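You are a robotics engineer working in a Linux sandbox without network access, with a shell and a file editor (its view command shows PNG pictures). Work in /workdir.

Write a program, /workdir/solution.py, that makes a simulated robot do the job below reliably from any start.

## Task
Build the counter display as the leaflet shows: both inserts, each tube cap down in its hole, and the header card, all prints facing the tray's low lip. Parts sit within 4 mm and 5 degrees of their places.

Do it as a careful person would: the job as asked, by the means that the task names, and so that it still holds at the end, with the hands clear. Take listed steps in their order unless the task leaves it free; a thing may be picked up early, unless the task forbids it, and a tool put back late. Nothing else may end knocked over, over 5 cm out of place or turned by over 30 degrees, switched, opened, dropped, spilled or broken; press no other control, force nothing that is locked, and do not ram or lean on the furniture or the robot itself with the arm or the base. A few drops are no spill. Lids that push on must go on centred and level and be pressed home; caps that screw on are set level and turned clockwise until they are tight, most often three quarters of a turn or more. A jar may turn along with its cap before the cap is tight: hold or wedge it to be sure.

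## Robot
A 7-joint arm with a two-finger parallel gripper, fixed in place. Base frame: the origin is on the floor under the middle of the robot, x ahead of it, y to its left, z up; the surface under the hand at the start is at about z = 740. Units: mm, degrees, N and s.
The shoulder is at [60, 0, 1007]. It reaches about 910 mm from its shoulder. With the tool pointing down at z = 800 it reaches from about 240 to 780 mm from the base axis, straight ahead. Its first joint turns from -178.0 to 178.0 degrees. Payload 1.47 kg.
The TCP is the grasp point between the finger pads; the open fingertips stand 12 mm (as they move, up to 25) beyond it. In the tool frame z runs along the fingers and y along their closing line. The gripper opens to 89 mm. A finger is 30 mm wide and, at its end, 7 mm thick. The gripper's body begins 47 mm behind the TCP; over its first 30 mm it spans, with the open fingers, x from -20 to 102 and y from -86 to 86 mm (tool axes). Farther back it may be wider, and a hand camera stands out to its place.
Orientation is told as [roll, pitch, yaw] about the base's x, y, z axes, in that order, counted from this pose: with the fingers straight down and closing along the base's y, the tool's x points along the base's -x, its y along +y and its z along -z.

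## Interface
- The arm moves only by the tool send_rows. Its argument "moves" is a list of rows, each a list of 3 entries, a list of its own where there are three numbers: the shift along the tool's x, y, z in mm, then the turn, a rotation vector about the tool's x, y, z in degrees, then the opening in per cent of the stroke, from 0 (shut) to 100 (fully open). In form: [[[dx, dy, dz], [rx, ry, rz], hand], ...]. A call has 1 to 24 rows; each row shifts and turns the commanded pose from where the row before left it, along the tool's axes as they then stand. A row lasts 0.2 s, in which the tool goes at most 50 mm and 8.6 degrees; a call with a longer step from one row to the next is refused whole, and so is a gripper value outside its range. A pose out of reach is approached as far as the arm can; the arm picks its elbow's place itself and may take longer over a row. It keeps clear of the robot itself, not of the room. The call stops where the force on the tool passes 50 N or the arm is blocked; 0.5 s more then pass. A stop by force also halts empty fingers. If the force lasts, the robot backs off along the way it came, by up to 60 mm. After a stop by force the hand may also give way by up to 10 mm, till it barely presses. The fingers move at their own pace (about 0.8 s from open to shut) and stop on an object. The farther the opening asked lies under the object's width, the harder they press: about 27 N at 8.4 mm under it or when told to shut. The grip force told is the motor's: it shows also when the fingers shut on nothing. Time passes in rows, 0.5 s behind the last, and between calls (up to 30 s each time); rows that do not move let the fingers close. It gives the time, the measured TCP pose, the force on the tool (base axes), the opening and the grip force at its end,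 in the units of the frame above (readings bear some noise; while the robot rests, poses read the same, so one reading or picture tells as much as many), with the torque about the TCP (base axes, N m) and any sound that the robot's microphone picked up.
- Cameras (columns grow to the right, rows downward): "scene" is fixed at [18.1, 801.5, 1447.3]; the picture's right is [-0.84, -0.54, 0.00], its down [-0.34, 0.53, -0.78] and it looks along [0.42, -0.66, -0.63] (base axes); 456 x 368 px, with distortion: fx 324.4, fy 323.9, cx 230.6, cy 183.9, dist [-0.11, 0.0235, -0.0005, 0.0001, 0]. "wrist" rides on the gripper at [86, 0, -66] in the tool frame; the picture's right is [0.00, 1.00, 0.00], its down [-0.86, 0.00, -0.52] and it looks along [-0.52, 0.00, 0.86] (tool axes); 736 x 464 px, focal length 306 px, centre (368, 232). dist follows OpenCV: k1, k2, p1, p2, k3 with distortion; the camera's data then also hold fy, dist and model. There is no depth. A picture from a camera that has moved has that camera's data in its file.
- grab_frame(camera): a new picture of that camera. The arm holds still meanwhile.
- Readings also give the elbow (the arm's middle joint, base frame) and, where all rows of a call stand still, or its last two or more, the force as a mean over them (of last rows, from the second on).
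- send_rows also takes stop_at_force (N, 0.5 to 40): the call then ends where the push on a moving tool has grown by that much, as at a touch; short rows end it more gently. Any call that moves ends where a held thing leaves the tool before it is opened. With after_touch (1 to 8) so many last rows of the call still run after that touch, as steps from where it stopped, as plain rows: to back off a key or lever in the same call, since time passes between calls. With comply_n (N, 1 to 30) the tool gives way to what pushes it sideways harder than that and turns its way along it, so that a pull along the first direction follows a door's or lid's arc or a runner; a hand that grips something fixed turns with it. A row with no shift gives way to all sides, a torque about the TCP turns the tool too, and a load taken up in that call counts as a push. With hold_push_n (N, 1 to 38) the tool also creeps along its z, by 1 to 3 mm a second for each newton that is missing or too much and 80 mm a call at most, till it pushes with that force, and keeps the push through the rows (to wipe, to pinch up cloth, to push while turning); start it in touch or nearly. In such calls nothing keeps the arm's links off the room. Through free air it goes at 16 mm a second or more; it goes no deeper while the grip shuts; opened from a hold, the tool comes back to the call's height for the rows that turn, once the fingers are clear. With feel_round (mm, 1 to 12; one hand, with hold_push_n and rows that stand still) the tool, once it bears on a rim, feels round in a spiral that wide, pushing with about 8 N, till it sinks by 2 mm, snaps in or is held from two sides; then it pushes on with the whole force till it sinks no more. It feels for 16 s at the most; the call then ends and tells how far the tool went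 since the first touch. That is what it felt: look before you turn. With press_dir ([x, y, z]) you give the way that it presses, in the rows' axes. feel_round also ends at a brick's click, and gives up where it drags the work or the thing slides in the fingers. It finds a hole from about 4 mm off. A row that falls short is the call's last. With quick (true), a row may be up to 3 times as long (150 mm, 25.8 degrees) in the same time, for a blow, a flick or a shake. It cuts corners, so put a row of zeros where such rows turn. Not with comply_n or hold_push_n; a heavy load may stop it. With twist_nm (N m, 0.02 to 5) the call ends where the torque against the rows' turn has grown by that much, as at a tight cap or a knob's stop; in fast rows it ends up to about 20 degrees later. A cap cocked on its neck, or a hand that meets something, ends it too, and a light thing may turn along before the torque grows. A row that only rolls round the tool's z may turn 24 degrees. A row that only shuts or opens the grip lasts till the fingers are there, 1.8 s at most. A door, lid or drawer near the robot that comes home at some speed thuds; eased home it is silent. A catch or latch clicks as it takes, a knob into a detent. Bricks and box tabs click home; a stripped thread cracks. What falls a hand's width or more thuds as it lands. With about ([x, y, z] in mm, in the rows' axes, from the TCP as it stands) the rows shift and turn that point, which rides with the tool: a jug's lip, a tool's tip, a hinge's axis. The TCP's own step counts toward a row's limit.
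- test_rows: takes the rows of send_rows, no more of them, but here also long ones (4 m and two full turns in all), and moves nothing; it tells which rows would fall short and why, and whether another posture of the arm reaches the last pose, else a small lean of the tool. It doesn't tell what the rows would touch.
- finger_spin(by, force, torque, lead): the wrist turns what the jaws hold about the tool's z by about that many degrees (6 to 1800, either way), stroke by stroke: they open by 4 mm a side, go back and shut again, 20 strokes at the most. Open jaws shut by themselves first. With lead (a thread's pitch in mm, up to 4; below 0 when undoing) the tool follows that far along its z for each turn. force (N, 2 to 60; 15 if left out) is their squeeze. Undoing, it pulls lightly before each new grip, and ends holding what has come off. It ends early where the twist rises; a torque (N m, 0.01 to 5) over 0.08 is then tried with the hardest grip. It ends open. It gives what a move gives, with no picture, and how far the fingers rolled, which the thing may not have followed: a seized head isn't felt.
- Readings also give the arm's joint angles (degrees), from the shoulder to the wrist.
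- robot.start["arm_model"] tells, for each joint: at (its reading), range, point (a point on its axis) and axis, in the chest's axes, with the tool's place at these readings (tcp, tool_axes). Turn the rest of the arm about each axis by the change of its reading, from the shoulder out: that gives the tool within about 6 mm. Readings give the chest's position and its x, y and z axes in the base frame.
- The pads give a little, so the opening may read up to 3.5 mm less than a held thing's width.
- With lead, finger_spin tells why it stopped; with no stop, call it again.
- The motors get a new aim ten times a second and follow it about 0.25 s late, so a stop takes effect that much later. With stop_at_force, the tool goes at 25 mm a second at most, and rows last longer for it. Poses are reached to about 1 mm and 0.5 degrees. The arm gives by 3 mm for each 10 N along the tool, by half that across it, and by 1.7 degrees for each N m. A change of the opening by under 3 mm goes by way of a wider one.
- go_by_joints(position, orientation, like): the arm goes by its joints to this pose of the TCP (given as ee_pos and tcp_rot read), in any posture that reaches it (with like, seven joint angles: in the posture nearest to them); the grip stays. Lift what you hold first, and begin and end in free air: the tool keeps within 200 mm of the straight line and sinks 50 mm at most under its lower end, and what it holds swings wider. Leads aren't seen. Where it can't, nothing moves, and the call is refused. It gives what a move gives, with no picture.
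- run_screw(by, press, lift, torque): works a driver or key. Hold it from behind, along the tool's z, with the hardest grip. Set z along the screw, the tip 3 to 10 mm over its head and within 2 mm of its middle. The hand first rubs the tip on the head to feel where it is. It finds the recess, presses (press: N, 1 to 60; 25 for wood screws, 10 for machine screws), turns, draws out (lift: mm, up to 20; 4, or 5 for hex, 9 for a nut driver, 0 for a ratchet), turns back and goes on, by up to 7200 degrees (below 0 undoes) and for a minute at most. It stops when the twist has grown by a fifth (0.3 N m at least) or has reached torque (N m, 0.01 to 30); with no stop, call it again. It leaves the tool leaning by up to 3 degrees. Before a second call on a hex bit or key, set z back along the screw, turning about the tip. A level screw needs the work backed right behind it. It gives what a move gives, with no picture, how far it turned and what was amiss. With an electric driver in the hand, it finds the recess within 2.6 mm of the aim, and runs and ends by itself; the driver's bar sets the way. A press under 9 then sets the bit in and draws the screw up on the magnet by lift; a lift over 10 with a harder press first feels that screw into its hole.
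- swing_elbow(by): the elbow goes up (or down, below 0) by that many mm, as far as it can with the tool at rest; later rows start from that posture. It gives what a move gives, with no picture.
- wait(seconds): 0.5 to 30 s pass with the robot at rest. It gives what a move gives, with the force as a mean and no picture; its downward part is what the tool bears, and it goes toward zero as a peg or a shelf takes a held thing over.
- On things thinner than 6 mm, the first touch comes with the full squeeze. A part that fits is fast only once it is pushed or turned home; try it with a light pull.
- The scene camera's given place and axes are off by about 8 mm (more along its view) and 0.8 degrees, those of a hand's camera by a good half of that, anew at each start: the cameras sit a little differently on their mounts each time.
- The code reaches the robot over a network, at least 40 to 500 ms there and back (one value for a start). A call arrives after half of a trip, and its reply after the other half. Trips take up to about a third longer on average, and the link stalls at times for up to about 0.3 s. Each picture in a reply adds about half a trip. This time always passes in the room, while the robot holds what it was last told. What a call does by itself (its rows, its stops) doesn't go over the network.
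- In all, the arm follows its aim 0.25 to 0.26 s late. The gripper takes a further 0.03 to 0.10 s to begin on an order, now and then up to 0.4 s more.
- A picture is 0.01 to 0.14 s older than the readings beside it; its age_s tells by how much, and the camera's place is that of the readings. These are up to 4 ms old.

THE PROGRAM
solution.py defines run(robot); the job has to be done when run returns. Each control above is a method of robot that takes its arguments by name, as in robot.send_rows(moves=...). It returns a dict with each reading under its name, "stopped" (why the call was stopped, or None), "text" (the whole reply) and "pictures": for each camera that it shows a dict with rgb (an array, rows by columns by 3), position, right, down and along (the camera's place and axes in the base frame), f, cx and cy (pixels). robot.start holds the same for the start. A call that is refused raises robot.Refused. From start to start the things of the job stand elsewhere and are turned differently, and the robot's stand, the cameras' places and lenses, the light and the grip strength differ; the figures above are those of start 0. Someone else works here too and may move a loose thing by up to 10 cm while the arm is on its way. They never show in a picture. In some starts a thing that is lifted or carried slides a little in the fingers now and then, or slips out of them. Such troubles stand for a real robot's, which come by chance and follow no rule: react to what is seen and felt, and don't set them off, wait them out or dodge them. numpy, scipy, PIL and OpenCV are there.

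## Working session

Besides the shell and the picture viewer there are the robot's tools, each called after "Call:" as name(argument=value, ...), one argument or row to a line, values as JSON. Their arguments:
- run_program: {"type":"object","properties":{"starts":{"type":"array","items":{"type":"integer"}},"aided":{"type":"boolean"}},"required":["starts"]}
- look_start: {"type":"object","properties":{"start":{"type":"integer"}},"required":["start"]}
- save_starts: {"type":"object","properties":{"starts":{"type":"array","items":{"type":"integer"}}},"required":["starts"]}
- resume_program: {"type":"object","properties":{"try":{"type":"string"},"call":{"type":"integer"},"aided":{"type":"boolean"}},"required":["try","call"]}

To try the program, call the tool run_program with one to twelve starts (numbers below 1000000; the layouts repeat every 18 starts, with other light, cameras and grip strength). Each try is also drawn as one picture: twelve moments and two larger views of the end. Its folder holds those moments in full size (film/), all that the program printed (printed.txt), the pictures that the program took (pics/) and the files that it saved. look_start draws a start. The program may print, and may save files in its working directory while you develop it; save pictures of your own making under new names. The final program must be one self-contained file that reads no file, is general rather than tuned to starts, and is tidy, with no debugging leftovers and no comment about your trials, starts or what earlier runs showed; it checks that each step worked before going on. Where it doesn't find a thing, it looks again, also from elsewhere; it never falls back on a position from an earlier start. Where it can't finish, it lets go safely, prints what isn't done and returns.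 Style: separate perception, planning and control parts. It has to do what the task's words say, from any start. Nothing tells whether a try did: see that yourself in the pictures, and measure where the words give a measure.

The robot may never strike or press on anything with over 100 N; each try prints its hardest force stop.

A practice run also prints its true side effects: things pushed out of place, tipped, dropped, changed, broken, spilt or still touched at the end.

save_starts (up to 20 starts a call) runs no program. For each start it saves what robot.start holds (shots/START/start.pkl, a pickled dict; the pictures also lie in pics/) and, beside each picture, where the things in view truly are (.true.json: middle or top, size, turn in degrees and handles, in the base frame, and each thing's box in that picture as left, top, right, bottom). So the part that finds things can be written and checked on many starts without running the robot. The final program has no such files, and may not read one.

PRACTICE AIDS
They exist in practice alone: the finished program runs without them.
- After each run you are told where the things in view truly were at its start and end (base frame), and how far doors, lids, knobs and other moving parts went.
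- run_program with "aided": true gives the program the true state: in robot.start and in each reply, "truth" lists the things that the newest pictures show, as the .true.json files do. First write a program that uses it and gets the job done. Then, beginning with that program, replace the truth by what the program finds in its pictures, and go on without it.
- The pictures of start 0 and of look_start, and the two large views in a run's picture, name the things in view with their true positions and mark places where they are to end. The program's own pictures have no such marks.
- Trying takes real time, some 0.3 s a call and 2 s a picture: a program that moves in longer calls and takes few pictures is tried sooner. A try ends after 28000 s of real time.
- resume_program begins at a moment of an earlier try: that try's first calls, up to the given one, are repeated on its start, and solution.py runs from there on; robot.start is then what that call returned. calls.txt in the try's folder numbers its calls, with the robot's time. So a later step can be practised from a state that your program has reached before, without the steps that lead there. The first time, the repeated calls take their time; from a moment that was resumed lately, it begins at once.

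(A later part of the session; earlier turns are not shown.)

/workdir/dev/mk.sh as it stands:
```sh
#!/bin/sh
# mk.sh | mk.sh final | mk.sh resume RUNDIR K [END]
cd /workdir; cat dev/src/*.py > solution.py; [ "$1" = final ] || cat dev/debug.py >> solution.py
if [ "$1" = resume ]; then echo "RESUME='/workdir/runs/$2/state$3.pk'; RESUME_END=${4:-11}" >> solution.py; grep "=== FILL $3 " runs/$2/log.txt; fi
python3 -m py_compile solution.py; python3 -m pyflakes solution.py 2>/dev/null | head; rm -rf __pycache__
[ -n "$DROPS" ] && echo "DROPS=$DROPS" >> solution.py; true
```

```bash
cd /workdir && sed -n 331,640p dev/src/e_plan.py
```

```text
            for tilt in (27, 21, 15, 9) for along in (2, 12)]


def shifting_grasps(tube, table, leans=(0, 10, -10)):
    """Grasps with which a lying tube can be laid elsewhere; they lean only where the tube is round."""
    return [flank_grasp(tube, table, side, tilt, along, lean, abs(tilt) + abs(along - 2) + 8 * abs(lean))
            for side in (0, 180) for tilt in (0, 15, -15, 30, -30, -45) for along in (2, -15, -30)
            for lean in leans if along == -30 or not lean]


def loose_grasps(tube):
    """Grasps across the axis of a tube, however it rests; upright ones, where the tube is round, come first."""
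    grasps = []
    for yaw, slant in [(0, 0), *itertools.product(range(0, 360, 30), (15, 30, 45, 60))]:
        approach = -frame(yaw=yaw, pitch=slant)[:3, 2]
        if abs(approach @ tube.pose[:3, 2]) > 0.95:
            continue
        for side, height, depth in itertools.product((1, -1), (12, 25, 45, 70, 88), (10, 6)):
            across = side * unit(np.cross(approach, tube.pose[:3, 2]))
            width, widest = (2 * np.linalg.norm(tube_section(height + np.array(both(span))).T * (across @ tube.pose[:3, :2]),
                                                axis=1).max() for span in (10, 25))
            pose = frame(placed(tube.pose, np.array([[0, 0, height]]))[0] + (depth - fingertip(width)) * approach)
            pose[:3, :3] = np.c_[np.cross(across, approach), across, approach]
            hold = inverse(pose) @ tube.pose
            if placed(hold, tube.shape.corners)[:, 2].min() > -40:
                cost = slant + 0.6 * abs(height - 25) + 5 * (10 - depth)
                grasps.append(Grasp(pose, hold, width, widest + 12, widest + 20, cost, "anyhow"))
    return grasps


class Planner:
    """Chooses grasps, places to set things down, and places to look from."""

    def __init__(self, kinematics, eye, things):
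        self.kinematics, self.eye, self.things = kinematics, eye, things
        self.ground = None

    def mark_ground(self):
        """Takes the area among the things, as they stand now, as the part of the table that may be used."""
        feet = np.vstack([placed(thing.pose, thing.shape.corners) for thing in self.things])
        self.ground = cv2.convexHull(feet[feet[:, 2] < self.eye.table + 60, :2].astype(np.float32))

    def space(self, width, load=None, hold=None, without=()):
        things = [thing for thing in self.things if thing not in without and thing.rest != "held"]
        return Space(self.kinematics, self.eye.table, things, width, load, hold)

    def outer_end(self, pose):
        """0 where a pose's x axis points away from the robot, else 180."""
        return 0 if pose[:3, 0] @ self.kinematics.outward(pose[:3, 3]) > 0 else 180

    def next_move(self, thing, goals):
        """The first move on a thing's way to one of its goals, or None where there is no way."""
        if thing.kind == "card":
            return self._move(thing, thing, card_grasps(thing), goals)
        if not thing.is_tube:
            def direct(insert):
                return self._move(thing, insert, insert_grasps(insert, True), goals)

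            return (direct(thing) or self._move(thing, thing, insert_grasps(thing, False), self.spots(thing), direct)
                    or self._move(thing, thing, insert_grasps(thing, False), goals))
        if thing.rest == "askew":
            grasps = crimp_grasps(thing, self.outer_end(thing.pose)) if thing.pose[2, 2] > 0.85 else []
            return self._move(thing, thing, grasps, self.spots(thing)) or self._move(thing, thing, loose_grasps(thing), self.spots(thing))
        side = self.outer_end(goals[0][1].pose)

        def plant(tube):
            return self._move(thing, tube, crimp_grasps(tube, side), goals)

        def stand(tube):
            return self._move(thing, tube, raising_grasps(tube, self.eye.table), self.spots(thing, tube, True), plant)

        def shift(grasps):
            return self._move(thing, thing, grasps, self.spots(thing, standing=not lying), stand if lying else plant)

        lying = thing.rest == "lying"
        if lying:
            return stand(thing) or shift(shifting_grasps(thing, self.eye.table))
        return plant(thing) or shift(crimp_grasps(thing, side)) or shift(loose_grasps(thing))

    def clearing_move(self, tube, display):
        """The move that lays a tube elsewhere if the parts of the display would leave no room to take it."""
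        later = Planner(self.kinematics, self.eye, self.things + display)
        later.ground, table = self.ground, self.eye.table

        def stand(lying):
            return later._move(tube, lying, raising_grasps(lying, table), later.spots(tube, lying, True), enough=1)

        if tube.rest != "lying" or any(later.pick_station(tube, tube, grasp, spare=3)
                                       for grasp in raising_grasps(tube, table) + shifting_grasps(tube, table, [0])):
            return None
        return self._move(tube, tube, shifting_grasps(tube, table), later.spots(tube), stand)

    def redirected(self, move, targets):
        """A move, whose thing is in the hand, with the first of some targets that can be reached; or None."""
        for _, target in targets:
            put = self.put_station(move.thing, target, move.grasp)
            if put is not None:
                return replace(move, target=target, put=put)
        return None

    def resting_places(self, move):
        """Where a held thing can be let go other than in the display, the best first."""
        if move.thing.kind != "card":
            if move.thing.is_tube and move.target.rest in ("upright", "built"):
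                yield from self.spots(move.thing, standing=True)
            yield from self.spots(move.thing, move.origin)
        yield 0, move.origin

    def _move(self, real, thing, grasps, targets, onward=None, enough=4):
        """The best of the first few moves that bring a thing to a target from which it can go on."""
        picks = ((grasp, self.pick_station(real, thing, grasp)) for grasp in sorted(grasps, key=lambda grasp: grasp.cost))
        picks = (pick for pick in picks if pick[1] is not None)
        picks = list(itertools.islice(picks, 4 if onward or thing.rest == "lying" else None))
        moves = []
        for extra, target in targets if picks else ():
            own = [Move(real, thing.at(thing.pose), grasp, pick, target, put) for grasp, pick in picks
                   if (put := self.put_station(real, target, grasp)) is not None]
            after = onward(target) if own and onward else None
            if own and (onward is None or after is not None):
                for move in own:
                    move.put.cost += extra + 0.03 * self.kinematics.travel(move.pick.before, move.put.before)
                    move.put.cost += after.cost if after else 0
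                moves.append(min(own, key=lambda move: move.cost))
            if len(moves) >= enough:
                break
        return min(moves, key=lambda move: move.cost, default=None)

    def pick_station(self, real, thing, grasp, spare=0.0):
        rise = 34 if thing.kind == "card" else 45 if grasp.style == "top" else 70
        way = -rise * grasp.pose[:3, 2] if grasp.style == "anyhow" else rise * UP
        return self.station(grasp.pose, [way], self.space(grasp.opening + 2 * spare, without=[real]))

    def put_station(self, real, target, grasp):
        pose = target.pose @ inverse(grasp.first_hold if target.rest in ("lying", "askew") else grasp.hold)
        if target.rest != "built":
            away = [-55 * pose[:3, 2] + (0, 0, 20)] if grasp.style != "top" and target.rest == "upright" else []
            return self.station(pose, [(0, 0, 45)] + away, self.space(max(grasp.opening, grasp.release), without=[real]))
        space = self.space(grasp.release, without=[real])
        if target.kind == "low insert":
            return self.parting(real, pose, grasp) and self.station(raised(pose, 36), [(0, 0, 30)], space)
        rise = {"card": 66, "tall insert": 52}.get(target.kind, HOLE_DEPTH + 22)
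        station = self.station(pose, [(0, 0, rise)], space, least=0.5)
        if station is None or target.kind != "card":
            return station
        entry = self.station(raised(tipped(pose, grasp.hold, CARD_TIP + 1), TRAY_RIM - TRAY_FLOOR), [10 * UP], space)
        return entry and replace(station, cost=station.cost + entry.cost)

    def parting(self, insert, pose, grasp):
        """The station at which the low insert is let go, for the tool pose that would put it in its place; or None.

        No finger fits between the inserts. The rear one stays over the tall insert, and the low one is
        tipped forward, as far as the arm can reach, to bring its front edge down to the tray's lip.
        """
        tray = next(thing for thing in self.things if thing.kind == "tray")
        edge = tray.pose @ frame((0, INSERT_PLACES[insert.kind] + INSERT_WIDTH / 2, TRAY_FLOOR))
        tips = lattice(both(FINGER_HALF_WIDTH), both(grasp.width / 2), [fingertip(grasp.width)])
        gripped, space = placed(inverse(grasp.hold), tips)[:, 2].min(), self.space(grasp.release, without=[insert])
        lifts = (frame((0, 0, INSERT_HEIGHTS["tall insert"] + 1 - gripped * np.cos(np.radians(tip))), roll=tip)
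                 for tip in (16, 12, 8, 4, 0))
        stations = (self.station(edge @ lift @ inverse(edge) @ pose, [(0, 0, 42)], space, least=0.5) for lift in lifts)
        return next(filter(None, stations), None)

    def touch_station(self, point, yaw, opening, onward=(), without=()):
        """The station at which upright fingers touch a point, and can go on from there along some ways; or None."""
        pose = hand(point + fingertip(opening) * UP, yaw)
        station = self.station(raised(pose, 3), [40 * UP, *onward], self.space(opening, without=without))
        return station and replace(station, pose=pose)

    def pinching(self, tube):
        """The station at which the fingers can close on a built tube's crimp, however that is turned; or None."""
        space = self.space(CRIMP_WIDTH + 6, without=[tube])
        grasps = sorted(crimp_grasps(tube, self.outer_end(tube.pose)), key=lambda grasp: grasp.cost)
        return next(filter(None, (self.station(grasp.pose, [30 * UP], space) for grasp in grasps)), None)

    def dragging(self, tube):
        """The station from which shut fingers, pressed on a tube, drag it along its way into the open; or None."""
        balls = part_balls(tube)
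        outline, boxes = placed(tube.pose, balls[:, :3]), solids([thing for thing in self.things if thing is not tube])
        drags = []
        for way in circle(DRAG, (0, 0, 0), 16):
            room = (gaps(outline + np.linspace(0, 1, 6)[:, None, None] * way, boxes) - balls[:, 3]).min(1)
            inside = cv2.pointPolygonTest(self.ground, tuple((tube.middle + way)[:2]), True)
            if room.min() > min(room[0], 0) - 2 and inside > 0:
                drags.append((min(room[-1], 25) + 0.2 * min(inside, 60) + 0.1 * abs(way @ tube.pose[:3, 2]), way))
        along = np.degrees(np.arctan2(tube.pose[1, 2], tube.pose[0, 2]))
        stations = (self.touch_station(placed(tube.pose, np.array([[0, 0, height]]))[0] + tube_section(height)[1] * UP,
                                       along + turn, 0, [way], [tube])
                    for _, way in sorted(drags, key=lambda drag: -drag[0]) for height in (35, 12, 65) for turn in (0, 180, 90, -90))
        return next(filter(None, stations), None)

    def easing(self, insert, place):
        """The station from which shut fingers, pressed on an insert that is caught on a rim, slide it off into its place; or None."""
        top = placed(insert.pose, INSERT_HEIGHTS[insert.kind] * UP[None])[0]
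        downhill = unit(insert.pose[:3, 2] * (1, 1, 0))
        way = (place[:3, 3] - insert.middle) * (1, 1, 0) + 4 * downhill
        stations = (self.touch_station(top, heading(insert.pose) + turn, 0, [way], [insert]) for turn in (0, 180, 90, -90))
        return min(filter(None, stations), key=lambda station: station.cost, default=None)

    def station(self, pose, ways, space, least=1.0):
        """The station at a pose if straight lines from it along all the ways are free; the first is the way in."""
        joints = self.kinematics.posture(pose)
        ends = [] if joints is None else [self.kinematics.posture(shifted(pose, way), joints) for way in ways]
        if not ends or any(end is None or self.kinematics.travel(joints, end) > 450 for end in ends):
            return None
        clearance = space.clearance(np.vstack([np.linspace(joints, end, 5) for end in ends]))
        if clearance.min() < least or clearance[4] < 5:
            return None
        stretched, wound = 50 - min(joints[3], ends[0][3]), abs(joints[6]) - 140
        cost = 3 * max(0, 10 - clearance[1:].min()) + 2 * max(0, stretched) + max(0, wound)
        return Station(pose, np.array(ways[-1], float), ends[0], cost)

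    def spots(self, real, thing=None, standing=False):
        """Free places on the table for a thing, each with its cost, the best first.

        A tube that is askew is let go as it is; if on its narrow side, then rolled and a little higher, to topple it.
        """
        thing = thing or real
        on_edge = thing.is_tube and abs(thing.pose[2, 0]) > 0.95
        thing = thing.at(thing.pose @ frame(yaw=22 * on_edge))
        low, high = self.ground.min(0)[0], self.ground.max(0)[0]
        places = lattice(np.arange(low[0], high[0], 25), np.arange(low[1], high[1], 25), [self.eye.table])
        reach = np.linalg.norm((places - self.kinematics.shoulder)[:, :2], axis=1)
        inside = np.array([cv2.pointPolygonTest(self.ground, tuple(place[:2]), True) for place in places])
        usable = (reach > 320) & (reach < 690) & (inside > 25)
        places, reach, inside = places[usable], reach[usable], inside[usable]
        rest = thing.rest if thing.is_tube and not standing else "upright"
        lowest = placed(thing.pose, thing.shape.corners)[:, 2].min() - 4 - 16 * on_edge if rest == "askew" else self.eye.table
        lie = frame(yaw=heading(thing.pose)) if rest == "upright" else shifted(thing.pose, -np.r_[thing.middle[:2], lowest])
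        boxes = solids([other for other in self.things if other is not real and other.rest != "held"])
        outline = part_balls(thing)[::2]
        spots = []
        for yaw in range(-180, 180, 30):
            turned = frame(yaw=yaw) @ lie
            room = (gaps(places[:, None] + placed(turned, outline[:, :3]), boxes) - outline[:, 3]).min(1)
            cost = (0.12 * np.linalg.norm((places - thing.middle)[:, :2], axis=1) + 0.5 * np.maximum(0, 90 - room)
                    + 0.5 * np.maximum(0, 90 - inside) + 0.3 * np.maximum(0, reach - 600) + 0.05 * abs(yaw) * (not standing))
            spots += [(price, shifted(turned, place)) for price, place in zip(cost[room > 18], places[room > 18])]
        for price, pose in sorted(spots, key=lambda spot: spot[0])[:900]:
            yield price, thing.at(pose, rest)

    def looking(self, camera, yaw, tilt):
        """The tool pose that puts the camera at a point."""
        pose = hand((0, 0, 0), yaw, tilt)
        return shifted(pose, camera - pose[:3, :3] @ CAMERA_AT)

    def survey_poses(self, turn=0.0):
        """Tool poses, above everything on the table, from which the camera sees all of it."""
        stops = ((45, 350, 0, -31), (42, 520, 0, -40), (10, 500, 0, -40), (-22, 480, 0, -40), (-25, 350, 0, -31),
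                 (-10, 230, -80, -31), (10, 370, 0, -31))
        poses = []
        for azimuth, reach, yaw, tilt in stops:
            camera = frame(self.kinematics.shoulder * (1, 1, 0), azimuth + turn) @ (reach, 0, self.eye.table + 435, 1)
            poses.append(self.looking(camera[:3], azimuth + turn + yaw, tilt))
        return poses

    def vantage(self, space, point, distances, yaws, tilts):
        """The first free posture in which the camera has a point ahead, above the fingers in its picture."""
        return self.first_free(space, (self.looking(point - distance * hand((0, 0, 0), yaw, tilt + CAMERA_SLANT - 8)[:3, 2],
                                                    yaw, tilt)
                                       for distance, tilt, yaw in itertools.product(distances, tilts, yaws)))

    def first_free(self, space, poses):
        """The posture for the first of some tool poses that is in easy reach and well clear of everything; or None."""
        for joints in map(self.kinematics.posture, poses):
            if joints is not None and joints[3] > 40 and space.clearance(joints, TABLE_MARGIN)[0] > TRAVEL_MARGIN + 8:
                return joints
        return None


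@dataclass
class Place:
    """Where a part belongs: its pose in the axes of the part that bears it, and how far it sinks into that one."""
    kind: str
    base: Thing
    offset: np.ndarray
    depth: float
    part: Thing = None
    done: bool = False

    @property
    def pose(self):
        return self.base.pose @ self.offset

    def goals(self):
        turns = (0, 180) if self.kind in INSERT_HEIGHTS else (0,)
        return [(0, Thing(self.kind, self.pose @ frame(yaw=turn), "built")) for turn in turns]


def display_places(planner, tray, inserts):
    """The places in the leaflet's order. A row is filled from its inner end, so the camera sees the free holes."""
    places = [Place(kind, tray, frame((0, INSERT_PLACES[kind], TRAY_FLOOR)), TRAY_RIM - TRAY_FLOOR) for kind in INSERT_HEIGHTS]
    for kind, colours in TUBE_ROWS.items():
        row = [Place(colour + " tube", inserts[kind], frame((x, 0, INSERT_HEIGHTS[kind] - HOLE_DEPTH)), HOLE_DEPTH)
               for colour, x in zip(colours, HOLE_XS)]
        places += row if planner.outer_end(tray.pose) == 0 else row[::-1]
    return places + [Place("card", tray, frame((0, SLOT_MIDDLE, TRAY_FLOOR)), TRAY_RIM - TRAY_FLOOR)]


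def finished_display(planner, tray):
    """The inserts and the tubes as they will stand in the tray."""
    inserts = {kind: Thing(kind, tray.pose @ frame((0, y, TRAY_FLOOR))) for kind, y in INSERT_PLACES.items()}
    return [Thing(place.kind, place.pose, "built") for place in display_places(planner, tray, inserts)[:-1]]
```

```bash
cd /workdir && cat dev/src/g_scout.py
```

```text
SURVEY_HEIGHT = 360.0
SEARCH_TURNS = (0, 10, -10, 5)
PLENTY = 70


class Scout:
    """Leads the arm about, looks, and keeps track of where the things are."""

    def __init__(self, robot):
        self.arm = Arm(robot)
        self.eye = Eye(robot.start["pictures"]["wrist"], self.arm.pose)
        self.kinematics = Kinematics(np.add(robot.start["chest position"], robot.start["arm_model"]["point"][0]))
        self.things, self.overview = [], []
        self.planner = Planner(self.kinematics, self.eye, self.things)
        self.move = None
        self.missed, self.lost, self.doubts = set(), collections.Counter(), []
        self.turns = collections.defaultdict(lambda: itertools.cycle(SEARCH_TURNS))

    def the(self, kind):
        return next(thing for thing in self.things if thing.kind == kind)

    def others(self, thing):
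        return [other for other in self.things if other is not thing]

    def display(self):
        """The tray and the parts that are in it."""
        return [self.the("tray"), *[thing for thing in self.things if thing.rest == "built"]]

    # ---------------------------------------------------------------- getting about

    def space(self):
        if self.move is None:
            return self.planner.space(self.arm.opening)
        return self.planner.space(self.arm.width, self.move.thing, self.move.grasp.hold)

    def travel(self, joints):
        route = self.space().route(self.arm.joints, joints)
        if route is None:
            raise Trouble("there is no free way for the arm")
        self.arm.follow(self.kinematics, route)

    def rise(self):
        height = self.eye.table + SURVEY_HEIGHT - self.arm.pose[2, 3]
        if height > 0:
            self.arm.glide(raised(self.arm.aim, height))

    # ---------------------------------------------------------------- looking

    def look(self):
        """Takes a picture, and notes the things that it shows to be gone from their places."""
        view = View(self.arm.picture(), self.arm.pose, self.eye)
        if self.move is not None:
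            self.move.thing.pose = self.arm.pose @ self.move.grasp.hold
        if self.planner.ground is not None:
            self.missed |= {thing for thing in self.things if thing.kind in PARTS and thing not in self.lost
                            and self.eye.misses(view, thing, self.others(thing))}
        return view

    def look_at(self, point, distances, yaws, tilts):
        """A view of a point from the first free one of some sides, counted from straight outward; or None."""
        joints = self.planner.vantage(self.space(), point, distances, self.kinematics.azimuth(point) + np.array(yaws), tilts)
        if joints is None:
            return None
        self.travel(joints)
        return self.look()

    def look_around(self, point, turn=0):
        """Wide views of a point: from above, from both sides and from the robot."""
        views = (self.look_at(point, (350, 400, 300, 460), np.add(yaws, turn), tilts)
                 for yaws, tilts in (((0, 30, -30), (-23, -10, -35)), ((80, 55, 110), (5, -8, -55)),
                                     ((-80, -55, -110), (5, -8, -55)), ((0, 30, -30), (-55, -45))))
        return [view for view in views if view is not None]

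    def survey(self, turn):
        """Views of the whole table from high above it."""
        views = []
        for pose in self.planner.survey_poses(turn):
            if self.planner.ground is None:
                self.arm.settle(pose, self.kinematics.posture(pose))
            elif (joints := self.planner.first_free(self.space(), [raised(pose, up) for up in (0, 40, 80)])) is not None:
                self.travel(joints)
            else:
                continue
            views.append(self.look())
        return views

    # ---------------------------------------------------------------- the first measurements

    def take_stock(self):
        """Finds all parts, if need be from other angles."""
        self.rise()
        for turn in SEARCH_TURNS:
            self.overview = self.survey(turn)
            self.things[:] = stock_of(self.eye, self.overview)
            lacking = PARTS - collections.Counter(thing.kind for thing in self.things)
            if not lacking:
                self.planner.mark_ground()
                return True
        raise Unfinished("could not find the " + ", the ".join(lacking))

    def touch_table(self):
        """Measures the height of the table with the fingertips."""
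        arm = self.arm
        arm.grip(40)
        peg = Thing("pink tube", frame((*self.the("tray").middle[:2], self.eye.table)))
        for _, spot in self.planner.spots(peg, standing=True):
            station = self.planner.touch_station(spot.pose[:3, 3], self.kinematics.azimuth(spot.middle), arm.opening)
            if station is not None:
                self.travel(station.before)
                if arm.probe(raised(station.pose, 12)) or not arm.probe(raised(station.pose, -15), step=2.5, force=3):
                    raise self.blocked(spot)
                change = arm.pose[2, 3] - station.pose[2, 3]
                self.eye.table += change
                for thing in self.things:
                    thing.pose = raised(thing.pose, change)
                arm.glide(raised(station.pose, 50))
                return True
        raise Unfinished("there is no free spot on the table")

    def blocked(self, spot):
        """Keeps clear, from now on, of a spot where the table was not felt."""
        self.things.append(Thing("obstacle", frame((*spot.middle[:2], self.eye.table))))
        return Bump("the table was not where it was expected")

    def calibrate(self):
        """Fits the camera's mount, the tray and the parts to the overview and to close views from all sides."""
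        self.find_missed()
        tray, card, views = self.the("tray"), self.the("card"), list(self.overview)
        for yaws, tilts in (((0, 30, -30), (0, -15)), ((90, 70, 50), (-10, -25, 5)), ((-90, -70, -50), (-10, -25, 5)),
                            ((-145, 145, -125, 125), (-10, 5, 20))):
            views.append(self.look_at(tray.middle, (250, 290, 330, 380), yaws, tilts))
        views = masked([view for view in views if view], [thing for thing in self.things if thing.kind in ("leaflet", "card")])
        self.eye.calibrate(views, [thing for thing in self.things if thing.kind in PARTS and thing not in {card, *self.missed}],
                           self.things)
        self.find_in(self.overview, card, area_around(card.middle, 20))
        return tray not in self.missed

    # ---------------------------------------------------------------- keeping track

    def refit(self, view, thing, freedom):
        """Corrects a resting thing's pose by a view. Tells whether the view bears it out."""
        starts = first_guesses(thing)
        fit = (self.eye.steady_fit if freedom is NESTED else self.eye.best_fit)(view, thing, freedom, starts, self.others(thing))
        if fit.share > thing.shape.sure:
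            thing.pose = fit.thing.pose
            self.missed.discard(thing)
        return fit.share > thing.shape.sure

    def expect(self, view, thing):
        """Corrects the pose of a loose thing.

        One view is not enough for a thing that is off the table; that has been measured from several sides.
        """
        off_table = thing.rest == "askew" or (thing.is_tube and thing.rest == "upright" and thing.pose[2, 3] > self.eye.table + 8)
        if not off_table and not self.refit(view, thing, resting_freedom(thing)):
            self.doubt(thing)

    def doubt(self, thing):
        """Has a thing sought that a view does not show, unless that was done for this very view and it was there."""
        poses = (thing.pose, self.arm.pose)
        if not any(all(apart(*pair)[0] < 8 for pair in zip(poses, earlier)) for earlier in self.doubts):
            self.doubts.append(poses)
            self.missed.add(thing)
            raise Trouble(f"the {thing.kind} is not where it was")

    def track_display(self, view, shifts=((0, 0),)):
        """Corrects the display by a view: as a whole, then the tray and the inserts each a little.

        Tells whether the view shows it.
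        """
        tray, *built = parts = self.display()
        whole = replace(tray, riders=tuple(part.at(inverse(tray.pose) @ part.pose) for part in built))
        fit = self.eye.steady_fit(view, whole, ON_TABLE, [(x, y, 0, 0, 0, 0) for x, y in shifts],
                                  [thing for thing in self.things if thing not in parts])
        if fit.share < tray.shape.sure and (fit.share < SUPPORTED or fit.count < PLENTY):
            return False
        for part in parts:
            part.pose = fit.thing.pose @ inverse(whole.pose) @ part.pose
        for part in parts:
            if part is tray or part.kind in INSERT_HEIGHTS:
                self.refit(view, part, NESTED)
        self.missed.discard(tray)
        return True

    def expect_display(self, view):
        if not self.track_display(view):
            self.doubt(self.the("tray"))

    def find(self, thing):
        """Looks for a thing that is not where it was: around that place from several sides, then everywhere."""
        point, turn = np.r_[thing.middle[:2], self.eye.table + 30], next(self.turns[thing])
        views = self.look_around(point, 3 * turn)
        if thing.kind == "tray" and len(self.display()) > 1:
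            around = list(itertools.product(range(-100, 101, 20), repeat=2))
            return any(self.track_display(view, around) for view in views)
        if np.linalg.norm(self.the("tray").middle - point) < 200 and thing.kind != "tray":
            any(map(self.track_display, views))
        return (self.find_in(views, thing, area_around(point, 190))
                or self.find_in(self.survey(turn), thing, WORK_AREA))

    def find_in(self, views, thing, area):
        """Tells whether some views show a thing in an area, and if so notes how it rests there.

        A tube whose print can't be seen counts as askew: it has to be laid out in the open first.
        """
        for found in sightings(self.eye, views, thing.kind, area, self.others(thing), thing.shape.rests):
            thing.pose, thing.rest = found.pose, found.rest
            if thing.kind == "card":
                self.the("block").pose = block_of(thing).pose
            elif thing.is_tube and thing.rest != "askew" and print_side(views, thing, self.others(thing)) <= 0:
                thing.rest = thing.rest if self.find_print(thing) else "askew"
            return True
        return False

    def find_print(self, tube):
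        """Looks at a tube's faces, which are alike from its end, till one tells where the print is."""
        along, others = heading(tube.pose) - self.kinematics.azimuth(tube.middle), self.others(tube)
        for yaw in sorted(wrapped(along + np.array([90, -90, 60, -60, 120, -120])), key=abs):
            view = self.look_at(tube.middle, (220, 280, 340), [yaw], (20, 35, 10) if tube.rest == "upright" else (-23, -10))
            fit = view and self.eye.fit([view], tube, ON_TABLE, others)
            if fit and fit.share > tube.shape.sure and (side := print_side([view], fit.thing, others)):
                tube.pose = tube.pose @ frame(yaw=180 * (side < 0))
                return True
        return False

    def find_missed(self):
        """Seeks the missed things; those that don't turn up are lost till they are needed."""
        while self.missed:
            thing = min(self.missed, key=self.things.index)
            if self.find(thing):
                del self.lost[thing]
            else:
                self.lost[thing] += 1
            self.missed.discard(thing)
```

```bash
cd /workdir && cat dev/src/h_job.py
```

```text
# ======================================================================================
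# The job
# ======================================================================================

ATTEMPTS, SQUEEZE, SLIDE = 24, 10.0, 12.0
CRIMP_TAPER = 0.25
ENTRY_OFFSETS = ((0, 0), (0, 0), (1, 0), (-1, 0), (0, 1), (0, -1))
SLOT_OFFSETS = [(0, across) for across in (0, 0.6, -0.6, 0, 1.2, -1.2, 1.8, -1.8)]


class Job(Scout):
    """Leads through the steps."""

    def __init__(self, robot):
        super().__init__(robot)
        self.places, self.jostled = [], set()
        self.gap = 0.0

    def build(self):
        self.persist("find all parts", self.take_stock)
        self.persist("feel the table", self.touch_table)
        self.persist("measure the tray", self.calibrate)
        self.places = display_places(self.planner, self.the("tray"), {kind: self.the(kind) for kind in INSERT_HEIGHTS})
        self.persist("make room for the display", self.make_room)
        for place in self.places:
            self.fill(place)

    def fill(self, place):
        self.persist(f"place the {place.kind}", lambda: self.advance(place))
        place.done = True

    def undone(self):
        return [place.kind for place in self.places if not place.done] or ["everything"]

    def withdraw(self):
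        """Sets down what is still held, and lifts the hand clear."""
        arm = self.arm
        try:
            self.persist("set the part down", self.put_away)
        except Unfinished:
            arm.probe(raised(arm.pose, self.eye.table - arm.pose[2, 3]))
            arm.grip(arm.width + 20)
        arm.probe(raised(arm.pose, max(20, self.eye.table + SURVEY_HEIGHT - arm.pose[2, 3])), step=15, force=10)

    def put_away(self):
        if self.move is not None:
            self.aim([])
            self.set_down()
        return True

    def persist(self, purpose, step):
        """Repeats a step till it tells that its purpose is met, and backs out of any trouble on the way."""
        trouble = None
        for _ in range(ATTEMPTS):
            try:
                if trouble is not None:
                    self.back_out(trouble)
                    trouble = None
                if step():
                    return
            except Trouble as latest:
                trouble = latest
        raise Unfinished(f"could not {purpose}" + (f": {trouble}" if trouble else ""))

    def back_out(self, trouble):
        """Lifts the hand clear and notes what has left it. Frees it if things have to be sought, as after a bump."""
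        arm = self.arm
        arm.rest()
        dropped = self.move is not None and not self.holds()
        if dropped:
            arm.grip(self.move.grasp.release)
            thing, self.move = self.move.thing, None
            self.miss(thing, arm.pose)
            self.jostled |= {part for part in self.display() if part.is_tube and np.linalg.norm((part.middle - thing.middle)[:2]) < 110}
            if thing.kind == "card" and np.linalg.norm((thing.middle - self.places[-1].pose[:3, 3])[:2]) < CARD_WIDTH / 2:
                self.places[-1].part, thing.pose, thing.rest = thing, self.places[-1].pose, "built"
                self.missed.discard(thing)
        if arm.pose[2, 3] < self.eye.table + 200:
            arm.probe(raised(arm.pose, 50))
        bumped = isinstance(trouble, Bump) and not dropped and self.planner.ground is not None
        if (bumped or self.missed) and self.move is not None and self.move.thing.kind != "card":
            self.put_away()
        if bumped and self.move is None:
            self.survey(0)

    def miss(self, thing, near):
        """Notes that a thing has got away near a pose, and has to be sought on the table."""
        thing.rest = next(iter(thing.shape.rests))
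        thing.pose = frame((*near[:2, 3], self.eye.table), heading(thing.pose)) @ thing.shape.rests[thing.rest].pose
        self.missed.add(thing)

    # ---------------------------------------------------------------- choosing moves

    def make_room(self):
        """Lays a tube aside that could not be taken any more once the display has grown. Tells if there is none."""
        self.find_missed()
        if self.move is None:
            display = finished_display(self.planner, self.the("tray"))
            moves = (self.planner.clearing_move(thing, display) for thing in self.things if thing.is_tube)
            move = next(filter(None, moves), None)
            if move is None:
                return True
            self.take(move)
        self.aim([(0, self.move.target)])
        self.set_down()
        return False

    def advance(self, place):
        """Makes the next move of a part toward its place, or to where it can get another grasp. Tells if it is there."""
        self.find_missed()
        if self.move is None and self.adopt(place):
            return self.confirm(place)
        while self.move is None and self.jostled and place.kind == "card":
            self.straighten(self.jostled.pop())
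        if self.move is None:
            self.take(self.choose(place))
        target = self.move.target
        goals = sorted(place.goals(), key=lambda goal: apart(goal[1].pose, target.pose)[1])
        self.aim(goals if target.rest == "built" else [(0, target)])
        if self.move.target.rest == "built":
            self.seat(place)
            return self.confirm(place)
        self.set_down()
        return False

    def adopt(self, place):
        """Tells whether a place has its part; an insert may have dropped into it."""
        for insert in (thing for thing in self.things if thing.kind == place.kind and thing.kind in INSERT_HEIGHTS):
            if any(np.less(apart(goal.pose, insert.pose), (5, 6)).all() for _, goal in place.goals()):
                place.part, insert.pose, insert.rest = insert, place.pose, "built"
        return place.part is not None

    def choose(self, place):
        """The next move of the handiest part for a place."""
        parts = [thing for thing in self.things if thing.kind == place.kind and thing.rest != "built"]
        parts.sort(key=lambda thing: np.linalg.norm(thing.middle - self.arm.pose[:3, 3]) + 1000 * (thing.rest == "lying"))
        moves = (self.planner.next_move(part, place.goals()) for part in parts if part not in self.lost)
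        move = next(filter(None, moves), None)
        if move is not None:
            return move
        lost = {part for part in parts if 0 < self.lost[part] < len(SEARCH_TURNS)}
        if lost:
            self.missed |= lost
            raise Trouble("it is lost")
        for part in (part for part in parts if (part.is_tube or part.rest == "askew") and part not in self.lost):
            station = self.planner.dragging(part) if part.is_tube else self.planner.easing(part, place.pose)
            if station is not None:
                self.drag(part, station)
                raise Trouble("there is no room to take it")
        raise Unfinished(f"there is no {place.kind} that can be found and taken")

    def drag(self, thing, station):
        arm = self.arm
        arm.grip(0)
        self.travel(station.before)
        self.miss(thing, shifted(station.pose, station.way))
        arm.probe(raised(station.pose, -8), force=3)
        arm.drag(station.way)

    def straighten(self, tube):
        """Turns a built tube, which a dropped part may have hit, back in its hole by pinching its crimp."""
        arm, station = self.arm, self.planner.pinching(tube)
        if station is not None:
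            arm.grip(CRIMP_WIDTH + 6)
            self.travel(station.before)
            self.expect_display(self.look())
            station = self.planner.pinching(tube)
        if station is not None and not arm.probe(raised(station.pose, 2)):
            arm.settle(station.pose)
            arm.grip(0)
            arm.grip(22)
        arm.glide(raised(arm.aim, 30))

    def aim(self, targets):
        """Sends the held thing to the first of some targets that can be reached, or else back onto the table."""
        move = self.planner.redirected(self.move, itertools.chain(targets, self.planner.resting_places(self.move)))
        if move is None:
            raise Unfinished(f"there is no place for the {self.move.thing.kind}")
        self.move = move

    # ---------------------------------------------------------------- taking and setting down

    def take(self, move):
        """Picks a thing up, after a last look at it."""
        arm, thing, grasp = self.arm, move.thing, move.grasp
        arm.grip(grasp.opening)
        self.travel(move.pick.before)
        self.expect(self.look(), thing)
        pose = thing.pose @ inverse(move.origin.pose) @ grasp.pose
        if apart(pose, grasp.pose)[0] > 8:
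            raise Trouble(f"the {thing.kind} has shifted")
        arm.settle(shifted(pose, 0.7 * move.pick.way))
        if not arm.probe(raised(pose, 2)):
            arm.settle(pose)
            arm.grip(0 if grasp.style == "anyhow" else grasp.width - SQUEEZE)
        as_planned = grasp.style == "anyhow" or abs(arm.width - grasp.width) < 3.5
        if not as_planned or arm.opening > grasp.width or not self.holds():
            arm.grip(grasp.opening)
            self.missed.add(thing)
            raise Trouble(f"the fingers missed the {thing.kind}")
        self.move, move.origin, thing.rest = move, thing.at(thing.pose), "held"
        self.missed.discard(thing)
        self.gap = arm.width
        if thing.kind == "card":
            self.measure_hold(self.look(), GRIPPED)
        arm.glide(shifted(pose, move.pick.way))
        if thing.kind in INSERT_HEIGHTS:
            self.measure_hold(self.look())

    def holds(self):
        """Whether something is between the fingers."""
        return self.arm.width > self.arm.opening + 1.5

    def measure_hold(self, view, freedom=None):
        """Corrects by a view how the thing sits in the fingers. Tells whether the view shows it there.

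        A view hardly shows how far a tube has slid down, but the fingers then close on a thinner part.
        """
        thing, grasp = self.move.thing, self.move.grasp
        if not self.holds():
            raise Trouble(f"the {thing.kind} has left the fingers")
        dangling = thing.is_tube and grasp.style == "top"
        if dangling:
            grasp.hold, self.gap = grasp.hold @ frame((self.arm.width - self.gap) / CRIMP_TAPER * UP), self.arm.width
            thing.pose = self.arm.pose @ grasp.hold
        if freedom is None:
            freedom = HANGING if thing.kind == "card" else DANGLING if dangling else BETWEEN_PADS
        pinch = self.arm.pose @ frame((0, 0, fingertip(grasp.width) - 5))
        if grasp.style == "top":
            pinch[:3, :3] = thing.pose[:3, :3]
        fit = self.eye.best_fit(view, thing, freedom, [np.zeros(6)], pivot=pinch)
        if fit.share < 0.7:
            shifts = np.linspace(-60, 60, 9) if thing.kind in INSERT_HEIGHTS else (-10, 0, 10)
            starts = [(x, 0, 0, 0, tilt, 0) for x in shifts for tilt in np.linspace(-24, 24, 7)]
            starts += [(*(-slide * grasp.hold[:3, 2]), 0, tilt, 0) for slide in (12, 24, 36, 48) for tilt in (-12, 0, 12)
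                       if grasp.style != "top"]
            other = self.eye.best_fit(view, thing, freedom, starts, pivot=pinch)
            fit = other if other.share > fit.share + 0.1 else fit
        if fit.share > thing.shape.sure:
            thing.pose, grasp.hold = fit.thing.pose, inverse(self.arm.pose) @ fit.thing.pose
        return fit.share > thing.shape.sure

    def tool_pose(self, target):
        """The tool pose that puts the held thing at a target; it must be near the one for which the way was planned."""
        pose = target.pose @ inverse(self.move.grasp.hold)
        distance, angle = apart(target.pose, self.move.target.pose)
        sway = apart(self.move.put.pose @ self.move.grasp.hold, self.move.target.pose)[1]
        if distance > 8 or angle + sway > 4:
            raise Trouble(f"the way of the {target.kind} has changed")
        return pose

    def set_down(self):
        """Lowers the held thing till it touches the table. One that is to stand is measured first."""
        arm, move = self.arm, self.move
        self.travel(move.put.before)
        measured = move.target.rest == "upright" and self.measure_hold(self.look())
        pose = self.tool_pose(move.target) if measured else move.put.pose
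        arm.settle(raised(pose, max(12, arm.pose[2, 3] - pose[2, 3])))
        felt = not arm.probe(raised(pose, 10)) and arm.probe(raised(pose, -10), step=2.5, force=3)
        if not self.holds():
            raise Trouble(f"the {move.thing.kind} has left the fingers")
        if not felt and (measured or move.thing.kind == "card"):
            raise self.blocked(move.target)
        self.let_go(move.target, move.put.way)
        if not felt or move.target.rest == "askew":
            self.miss(move.thing, pose)

    def let_go(self, target, way):
        thing = self.move.thing
        self.arm.grip(self.move.grasp.release)
        thing.pose, thing.rest, self.move = target.pose, target.rest, None
        self.arm.glide(shifted(self.arm.aim, way))

    # ---------------------------------------------------------------- seating

    def seat(self, place):
        """Lowers the held part into its place, and tries again beside it where it meets the rim.

        If it never goes in, the tray may have been moved in a way that the held part hides, and has to be sought.
        """
        arm, move, is_card = self.arm, self.move, place.kind == "card"
        enter = {"tall insert": self.enter_well, "low insert": self.enter_tipped,
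                 "card": self.enter_slot}.get(place.kind, self.enter_hole)
        hover = shifted(move.put.pose, move.put.way - 7 * place.pose[:3, 1] * is_card)
        self.travel(move.put.before)
        for across in SLOT_OFFSETS if is_card else ENTRY_OFFSETS:
            if apart(arm.aim, hover)[0] > 3:
                arm.glide(raised(arm.aim, hover[2, 3] - arm.aim[2, 3]))
                arm.settle(hover)
            view = self.look()
            if not self.measure_hold(view) and not is_card:
                break
            self.expect_display(view)
            target = min((goal for _, goal in place.goals()), key=lambda goal: apart(goal.pose, move.target.pose)[1])
            if enter(place, shifted(self.tool_pose(target), place.pose[:3, :2] @ across)):
                place.part = move.thing
                self.let_go(place.goals()[0][1], move.put.way)
                return
            if move.thing.is_tube:
                self.feel_hang(place)
        else:
            self.missed.add(self.the("tray"))
        self.aim([])
        raise Trouble("it does not go in")

    def feel_hang(self, place):
        """Learns how low the held tube hangs in the fingers from where it has met the rim or the floor."""
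        grasp = self.move.grasp
        part = self.arm.pose @ grasp.hold
        lowest = placed(part, self.move.thing.shape.corners)[:, 2].min()
        error = min(place.pose[2, 3] + np.array([0, place.depth]) - lowest, key=abs)
        if abs(error) < 10:
            grasp.hold = inverse(self.arm.pose) @ raised(part, error)

    def dips(self, entry, within, mark=None):
        """Leads the tool down to a pose at which the held part, or a mark on it, is just over a rim, and then just past it.

        Tells whether nothing was in the way.
        """
        arm = self.arm
        arm.settle(raised(entry, max(6, arm.pose[2, 3] - entry[2, 3])))
        if arm.probe(entry):
            return False
        free = arm.pinpoint(entry, entry @ self.move.grasp.hold if mark is None else mark, within)
        arm.settle(raised(arm.aim, -4.5))
        return arm.rest() - free < 2.4

    def bottoms(self, pose, early=3.0, late=3.0):
        """Pushes down. Tells whether the tool comes to rest at a pose, or at most so much earlier or later."""
        return 4 < self.arm.probe(raised(pose, -late - 4), step=3, force=3) < 4 + late + early

    def enter_well(self, place, pose):
        """The tall insert goes down a little ahead of its place, clear of the wall behind it, and then back."""
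        ahead = shifted(pose, -4 * place.pose[:3, 1])
        if not self.dips(raised(ahead, place.depth + 2), (0.4, 1)) or self.arm.probe(raised(ahead, 4)) > 4:
            return False
        self.arm.settle(raised(pose, 4))
        return self.bottoms(pose)

    def enter_tipped(self, place, pose):
        """The low insert goes down as far as the fingers allow, and nudges the tall one home to get room at the lip."""
        arm, back = self.arm, place.pose[:3, 1]
        parting = self.planner.parting(self.move.thing, pose, self.move.grasp)
        if parting is None:
            return False
        ahead, home, loose = (shifted(parting.pose, distance * back) for distance in (-1.5, 3.1, 2.3))
        arm.settle(shifted(ahead, parting.way), parting.before)
        if arm.probe(ahead) > 2:
            return False
        arm.settle(home)
        arm.pinpoint(loose, loose @ self.move.grasp.hold, (0.4, 0.5))
        return True

    def enter_hole(self, place, pose):
        """A tube goes straight down."""
        return self.dips(raised(pose, place.depth + 2), (0.4, 0.4)) and self.bottoms(pose, SLIDE)

    def enter_slot(self, place, pose):
        """The card goes in with the lower corner on the camera's side first, and is set level in the slot."""
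        arm, hold = self.arm, self.move.grasp.hold
        corner = pose @ leading_corner(hold)
        along = corner[:3, 0]
        start = (0, 0, place.depth + 1.5) - 4 * along
        if not self.dips(shifted(tipped(pose, hold, CARD_TIP), start), (1, 0.2), shifted(corner, start)):
            return False
        arm.settle(shifted(arm.aim, 5 * along))
        if arm.probe(raised(arm.aim, -12), step=3):
            return False
        arm.settle(raised(pose, place.depth - 12))
        return self.bottoms(pose, place.depth - 16, 6)

    def confirm(self, place):
        """Tells whether a part that was let go sits in its place. One that does not has to be sought."""
        part = place.part
        seated = part.kind != "low insert" or self.press_home(part)
        view = self.look()
        self.expect_display(view)
        if part.kind == "card":
            seated = self.refit(view, part, IN_SLOT) or any(self.refit(other, part, IN_SLOT) for other in self.look_around(part.middle))
        else:
            seated &= fills_hole(view, part) if part.is_tube else self.refit(view, part, NESTED)
        if not seated:
            place.part = None
            self.miss(part, place.pose)
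        return seated

    def press_home(self, insert):
        """Presses on an insert's top with the fingertips. Tells whether it feels flat on the tray's floor."""
        self.arm.grip(20)
        top = insert.pose[:3, 3] + INSERT_HEIGHTS[insert.kind] * UP
        yaws = sorted(heading(insert.pose) + np.array([0, 180]), key=lambda yaw: abs(wrapped(yaw - heading(self.arm.pose))))
        station = next(filter(None, (self.planner.touch_station(top, yaw, self.arm.opening) for yaw in yaws)), None)
        if station is None:
            return True
        self.travel(station.before)
        flat = self.bottoms(station.pose)
        self.arm.glide(raised(station.pose, 60))
        return flat


def run(robot):
    job = Job(robot)
    try:
        job.build()
    except Unfinished as reason:
        print(f"Stopped: {reason}. Not done: {', '.join(job.undone())}.")
    job.withdraw()
```

```bash
cd /workdir && diff -r dev/src dev/src_v7 && dev/mk.sh final && tail -12 solution.py && wc -l solution.py && cat dev/debug.py
```

```text
        flat = self.bottoms(station.pose)
        self.arm.glide(raised(station.pose, 60))
        return flat


def run(robot):
    job = Job(robot)
    try:
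        job.build()
    except Unfinished as reason:
        print(f"Stopped: {reason}. Not done: {', '.join(job.undone())}.")
    job.withdraw()
2252 solution.py


# ---- development logging (not part of the final program)
import pickle, time, traceback
np.set_printoptions(precision=1, suppress=True, linewidth=200)
NAMES={'display tray':'tray','tall display insert':'tall insert','low display insert':'low insert','header card':'card','body cream travel tube':'cream tube','foot balm travel tube':'pink tube','hand cream travel tube':'green tube','display leaflet':'leaflet','slotted block':'block'}
class Spy:
    def __init__(s,r): s.r=r; s.start=r.start; s.Refused=r.Refused; s.n=0; s.t=0; s.truth=[]; s.job=None; s.k=0; s.seen={}
    def __getattr__(s,name):
        def call(**kw):
            s.n+=1
            try: r=getattr(s.r,name)(**kw)
            except s.r.Refused as e: log('   REFUSED',name,str(e)[:80]); raise
            s.t=r.get('time_s',s.t)
            if r.get('stopped'): log('   stop:',r['stopped'][:(34 if 'as was asked' in r['stopped'] else 200)],r['ee_pos'],r['wrist_force'],r['torque'],'w',r['width'])
            if 'thud' in r['text'] or 'sound' in r['text'] or 'heard' in r['text']: log('   SOUND',[l for l in r['text'].split('\n') if 'thud' in l or 'sound' in l or 'heard' in l])
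            if name=='grab_frame':
                t=r.get('truth') or []; s.truth=[dict(x,kind=NAMES.get(x['name'],x['name'])) for x in (t['things'] if isinstance(t,dict) else t)]
                J=s.job; p=dict(r['pictures']['wrist']); p['png']=cv2.imencode('.png',p.pop('rgb'))[1]
                pickle.dump({'pic':p,'truth':s.truth,'tool':J.arm.pose,'width':J.arm.width,'mount':J.eye.mount,'given':J.eye.given,'table':J.eye.table,'grey':J.eye.grey,'things':[(x.kind,x.pose,x.rest) for x in J.things],'hold':J.move.grasp.hold if J.move else None,'sideways':bool(J.move and J.move.grasp.style!='top'),'call':s.n},open('p%03d.pkl'%s.k,'wb')); s.k+=1
            return r
        return call
SPY=None
def log(*a): print('%4d %5.0f'%(SPY.n,SPY.t),*a,flush=True)
def off(th):
    m=th.middle; c=[t for t in SPY.truth if t['kind']==th.kind]
    if not c: return '-'
    t=min(c,key=lambda t:np.linalg.norm(t['centre']-m)); dy=wrapped(heading(th.pose)-t['yaw'])
    if 'insert' in th.kind: dy=(dy+90)%180-90
    return 'err %s tilt %s'%(np.r_[m-t['centre'],dy],t.get('tilt'))
def wrap(cls,name,before=None,after=None):
    f=getattr(cls,name,None)
    if f is None: return
    def g(self,*a,**k):
        c=before(self,*a,**k) if before else None
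        r=f(self,*a,**k)
        if after: after(self,r,c,*a,**k)
        return r
    setattr(cls,name,g)
LAST={}
for _n in('best_fit','steady_fit'): wrap(Eye,_n,after=lambda s,r,c,v,t,*a,**k:(LAST.update(share=r.share),t.riders and s.steady_fit.__name__ and LAST.update(whole=(r.count,round(r.share,2)))))
wrap(Job,'track_display',before=lambda s,*a:s.the('tray').pose,after=lambda s,r,c,*a:log('  display p%03d'%(SPY.k-1),r,LAST.pop('whole',''),'moved',(s.the('tray').pose-c)[:2,3],*[off(t).split(' tilt')[0][4:] for t in s.display()[:3]]))
wrap(Job,'straighten',after=lambda s,r,c,t:log('STRAIGHTEN',t.kind,off(t)))
wrap(Job,'drag',before=lambda s,t,st:log('DRAG',t.kind,t.middle,st.way))
wrap(Eye,'calibrate',after=lambda s,r,c,*a,**k:log('calibrated',np.round(twist_between(np.eye(4),s.mount),2).tolist(),'table %.1f'%s.table))
def dump(s,p):
    k=s.places.index(p) if False else [i for i,q in enumerate(s.places) if q is p][0]
    log('=== FILL',k,p.kind,p.offset[:3,3])
    st={k_:v for k_,v in SPY.start.items() if k_ in('chest position','arm_model')}
    pickle.dump(dict(k=k,start=st,given=s.eye.given,mount=s.eye.mount,table=s.eye.table,grey=s.eye.grey,ground=s.planner.ground,things=[(x.kind,x.pose,x.rest) for x in s.things],
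        places=[(q.kind,s.things.index(q.base),q.offset,q.depth,s.things.index(q.part) if q.part else None) for q in s.places],aim=s.arm.aim,opening=s.arm.opening,reading={a:b for a,b in s.arm.reading.items() if a not in('pictures','truth')}),open('state%d.pk'%k,'wb'))
wrap(Job,'fill',before=dump)
wrap(Job,'find',before=lambda s,t,*a:log('FIND',t.kind,t.middle),after=lambda s,r,c,t,*a:log('  found',r,t.rest,t.middle,off(t)))
wrap(Job,'take',before=lambda s,m:log('take',m.thing.kind,m.thing.rest,m.thing.middle,'->',m.target.rest,m.target.middle,m.grasp.style,'cost %d/%d/%d'%(m.grasp.cost,m.pick.cost,m.put.cost)),after=lambda s,r,c,m:log('  took w',s.arm.width))
wrap(Job,'refit',before=lambda s,v,t,*a,**k:t.pose,after=lambda s,r,c,v,t,*a,**k:(a[0] is not NESTED or (not r and t.kind!='tray')) and log('  refit p%03d'%(SPY.k-1),t.kind,r,'%.2f'%LAST['share'],'moved',np.r_[(t.pose-c)[:2,3],wrapped(heading(t.pose)-heading(c))],off(t)))
wrap(Job,'measure_hold',before=lambda s,*a,**k:s.move.grasp.hold,after=lambda s,r,c,*a,**k:s.move and log('  hold p%03d'%(SPY.k-1),r,'%.2f'%LAST['share'],twist_between(c,s.move.grasp.hold),off(s.move.thing),'w',s.arm.width))
for _n in ('enter_well','enter_hole','enter_slot','enter_tipped'): wrap(Job,_n,after=lambda s,r,c,p,pose,*a,**k:log('  enter',r,'at',twist_between(pose,s.arm.pose)[:3]*[1,1,-1],s.arm.reading['wrist_force'],s.arm.reading['torque']))
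wrap(Job,'dips',after=lambda s,r,c,entry,within,mark=None:log('  dips',r,twist_between(m:=(entry@s.move.grasp.hold if mark is None else mark),s.arm.pose@inverse(entry)@m)[:3],'n',SPY.n-c,s.arm.reading['wrist_force'],s.arm.reading['torque']),before=lambda s,*a:SPY.n)
wrap(Job,'bottoms',after=lambda s,r,c,pose,*a:log('  bottoms',r,'%.1f'%(s.arm.pose[2,3]-pose[2,3])))
wrap(Job,'confirm',after=lambda s,r,c,p:log('  confirm',r,p.part and off(p.part)))
wrap(Job,'look',before=lambda s:set(s.missed),after=lambda s,r,c:s.missed-c and log('  MISSED p%03d'%(SPY.k-1),[(t.kind,t.middle.round()) for t in s.missed-c]))
wrap(Arm,'_send',after=lambda s,r,c,poses,**k:(not r and not s.reading['stopped']) and log('  SHORT',len(poses),[np.round(apart(s.pose,p)[0]) for p in poses][-30:],s.joints,s.reading['text'][:300]))
_init=Trouble.__init__
def _tinit(s,*a): log('  TROUBLE',*a); _init(s,*a)
Trouble.__init__=_tinit
_jinit=Job.__init__
def _ji(s,r): _jinit(s,r); r.job=s
Job.__init__=_ji
DROPS={}
_seat=Job.seat
def _dseat(s,place):
    k=[i for i,q in enumerate(s.places) if q is place][0]
    if DROPS.get(k):
        d=DROPS[k].pop(0); a=s.arm; s.travel(s.move.put.before); R=s.the('tray').pose[:3,:3]
        log('=== DROP',k,d)
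        if d[2]>0: a.glide(raised(a.aim,d[2]))
        a.glide(shifted(a.aim,R@(d[0],d[1],0)))
        if d[2]<0: a.glide(raised(a.aim,d[2]))
        o=a.opening; a.grip(a.width+12); a.rest(); a.glide(raised(a.aim,25)); a.grip(o)
        s.arm.picture(); th=s.move.thing; P=s.the('tray').pose
        log('  fell',[(placed(inverse(P),np.array([t['centre']],float))[0].round().tolist(),round(wrapped(t['yaw']-heading(P))),t.get('tilt')) for t in SPY.truth if t['kind']==th.kind and not any(np.linalg.norm(o.middle-t['centre'])<6 for o in s.others(th))])
        raise Bump('dropped')
    return _seat(s,place)
Job.seat=_dseat
LOWOFF=[]
_tipped=Job.enter_tipped
def _otipped(s,place,pose):
    r=_tipped(s,place,pose)
    if r and LOWOFF:
        o=LOWOFF[SPY.seed%len(LOWOFF)]; log('=== LOWOFF',o); s.arm.settle(shifted(s.arm.aim,place.pose[:3,:3]@o))
    return r
Job.enter_tipped=_otipped
STOP_AT=None
_fill=Job.fill
def _sfill(s,p):
    if STOP_AT is not None and p is s.places[STOP_AT]: raise Unfinished('test ends')
    return _fill(s,p)
Job.fill=_sfill
CARDDROP=None
_send=Arm._send
def _csend(s,poses,**o):
    global CARDDROP
    J=SPY.job
    if CARDDROP and J.move is not None and J.move.thing.kind=='card' and len(poses)>7 and not o:
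        rows=CARDDROP[SPY.seed%len(CARDDROP)]; n=min(rows,len(poses)-3,21); CARDDROP=None
        part=[s.aim,*poses[:n+2]]; op=s.opening
        s.reading=s.robot.send_rows(moves=[[st[:3].tolist(),st[3:].tolist(),100*(op if i<n-1 else 14)/STROKE] for i,st in enumerate(map(twist_between,part,part[1:]))])
        s.aim=s.pose; s.opening=14; s.grip(op); log('=== CARDDROP',n,len(poses),s.pose[:3,3]); s.picture()
        log('  fell',[(t['centre'],t['yaw'],t.get('tilt')) for t in SPY.truth if t['kind']=='card'],'block',J.the('block').middle,'tray',J.the('tray').middle)
        return False
    return _send(s,poses,**o)
Arm._send=_csend
_run=run
RESUME=None
def resumed(r):
    d=pickle.load(open(RESUME,'rb')); r.start={**d['reading'],**d['start'],'pictures':{'wrist':dict(position=[0,0,0],right=[1,0,0],down=[0,1,0],along=[0,0,1])}}
    J=Job(r); J.eye.given,J.eye.mount,J.eye.table,J.eye.grey=d['given'],d['mount'],d['table'],d['grey']; J.planner.ground=d['ground']
    J.things[:]=[Thing(t[0],t[1],'upright' if t[0]=='tray' else t[2]) for t in d['things']]; J.arm.aim,J.arm.opening=d['aim'],d['opening']
    J.places=[Place(a,J.things[b],c,e,None if f is None else J.things[f]) for a,b,c,e,f in d['places']]
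    try:
        for p in J.places[d['k']:RESUME_END]: J.fill(p)
    except Unfinished as e: print('Stopped',e)
    J.withdraw()
def endcheck():
    T=SPY.truth; tr=[t for t in T if t['kind']=='tray']
    if not tr: return 'no truth'
    P=frame((*tr[0]['centre'][:2],740),tr[0]['yaw']); want=[('card',(0,SLOT_MIDDLE,104))]
    for k,y in INSERT_PLACES.items():
        want+=[(k,(0,y,4+INSERT_HEIGHTS[k]/2))]+[(c+' tube',(x,y,4+INSERT_HEIGHTS[k]-18+50)) for c,x in zip(TUBE_ROWS[k],HOLE_XS)]
    out=[]
    for k,p in want:
        p=placed(P,np.array([p],float))[0]; c=[t for t in T if t['kind']==k]
        if not c: out.append((99,99,99)); continue
        t=min(c,key=lambda t:np.linalg.norm(t['centre']-p)); dy=wrapped(t['yaw']-tr[0]['yaw'])
        if 'insert' in k: dy=(dy+90)%180-90
        out.append((np.linalg.norm(t['centre']-p),abs(dy),t.get('tilt',0)))
    out=np.array(out); return 'END card %s rest %s'%(out[0].round(1).tolist(),out[1:].max(0).round(1).tolist())
def run(robot):
    global SPY
    SPY=Spy(robot); import os; SPY.seed=int(os.getcwd().split('start')[-1].split('/')[0]) if 'start' in os.getcwd() else int(robot.start['ee_pos'][0]*10); t0=time.time()
    import sys, io, contextlib
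    with open('log.txt','w') as f:
        with contextlib.redirect_stdout(f):
            try: (resumed if RESUME else _run)(SPY)
            except Exception: traceback.print_exc(file=f); err=traceback.format_exc().strip().split('\n')[-1]
            else: err=''
    L=open('log.txt').read(); print([l for l in L.split('\n') if l.startswith('Stopped')],'troubles',L.count('TROUBLE'),'finds',L.count('FIND'),'misfits',L.count('enter False'))
    print('calls',SPY.n,'pics',SPY.k,'sim %.0f real %.0f cpu %.0f'%(SPY.t,time.time()-t0,time.process_time()),err,endcheck())
```

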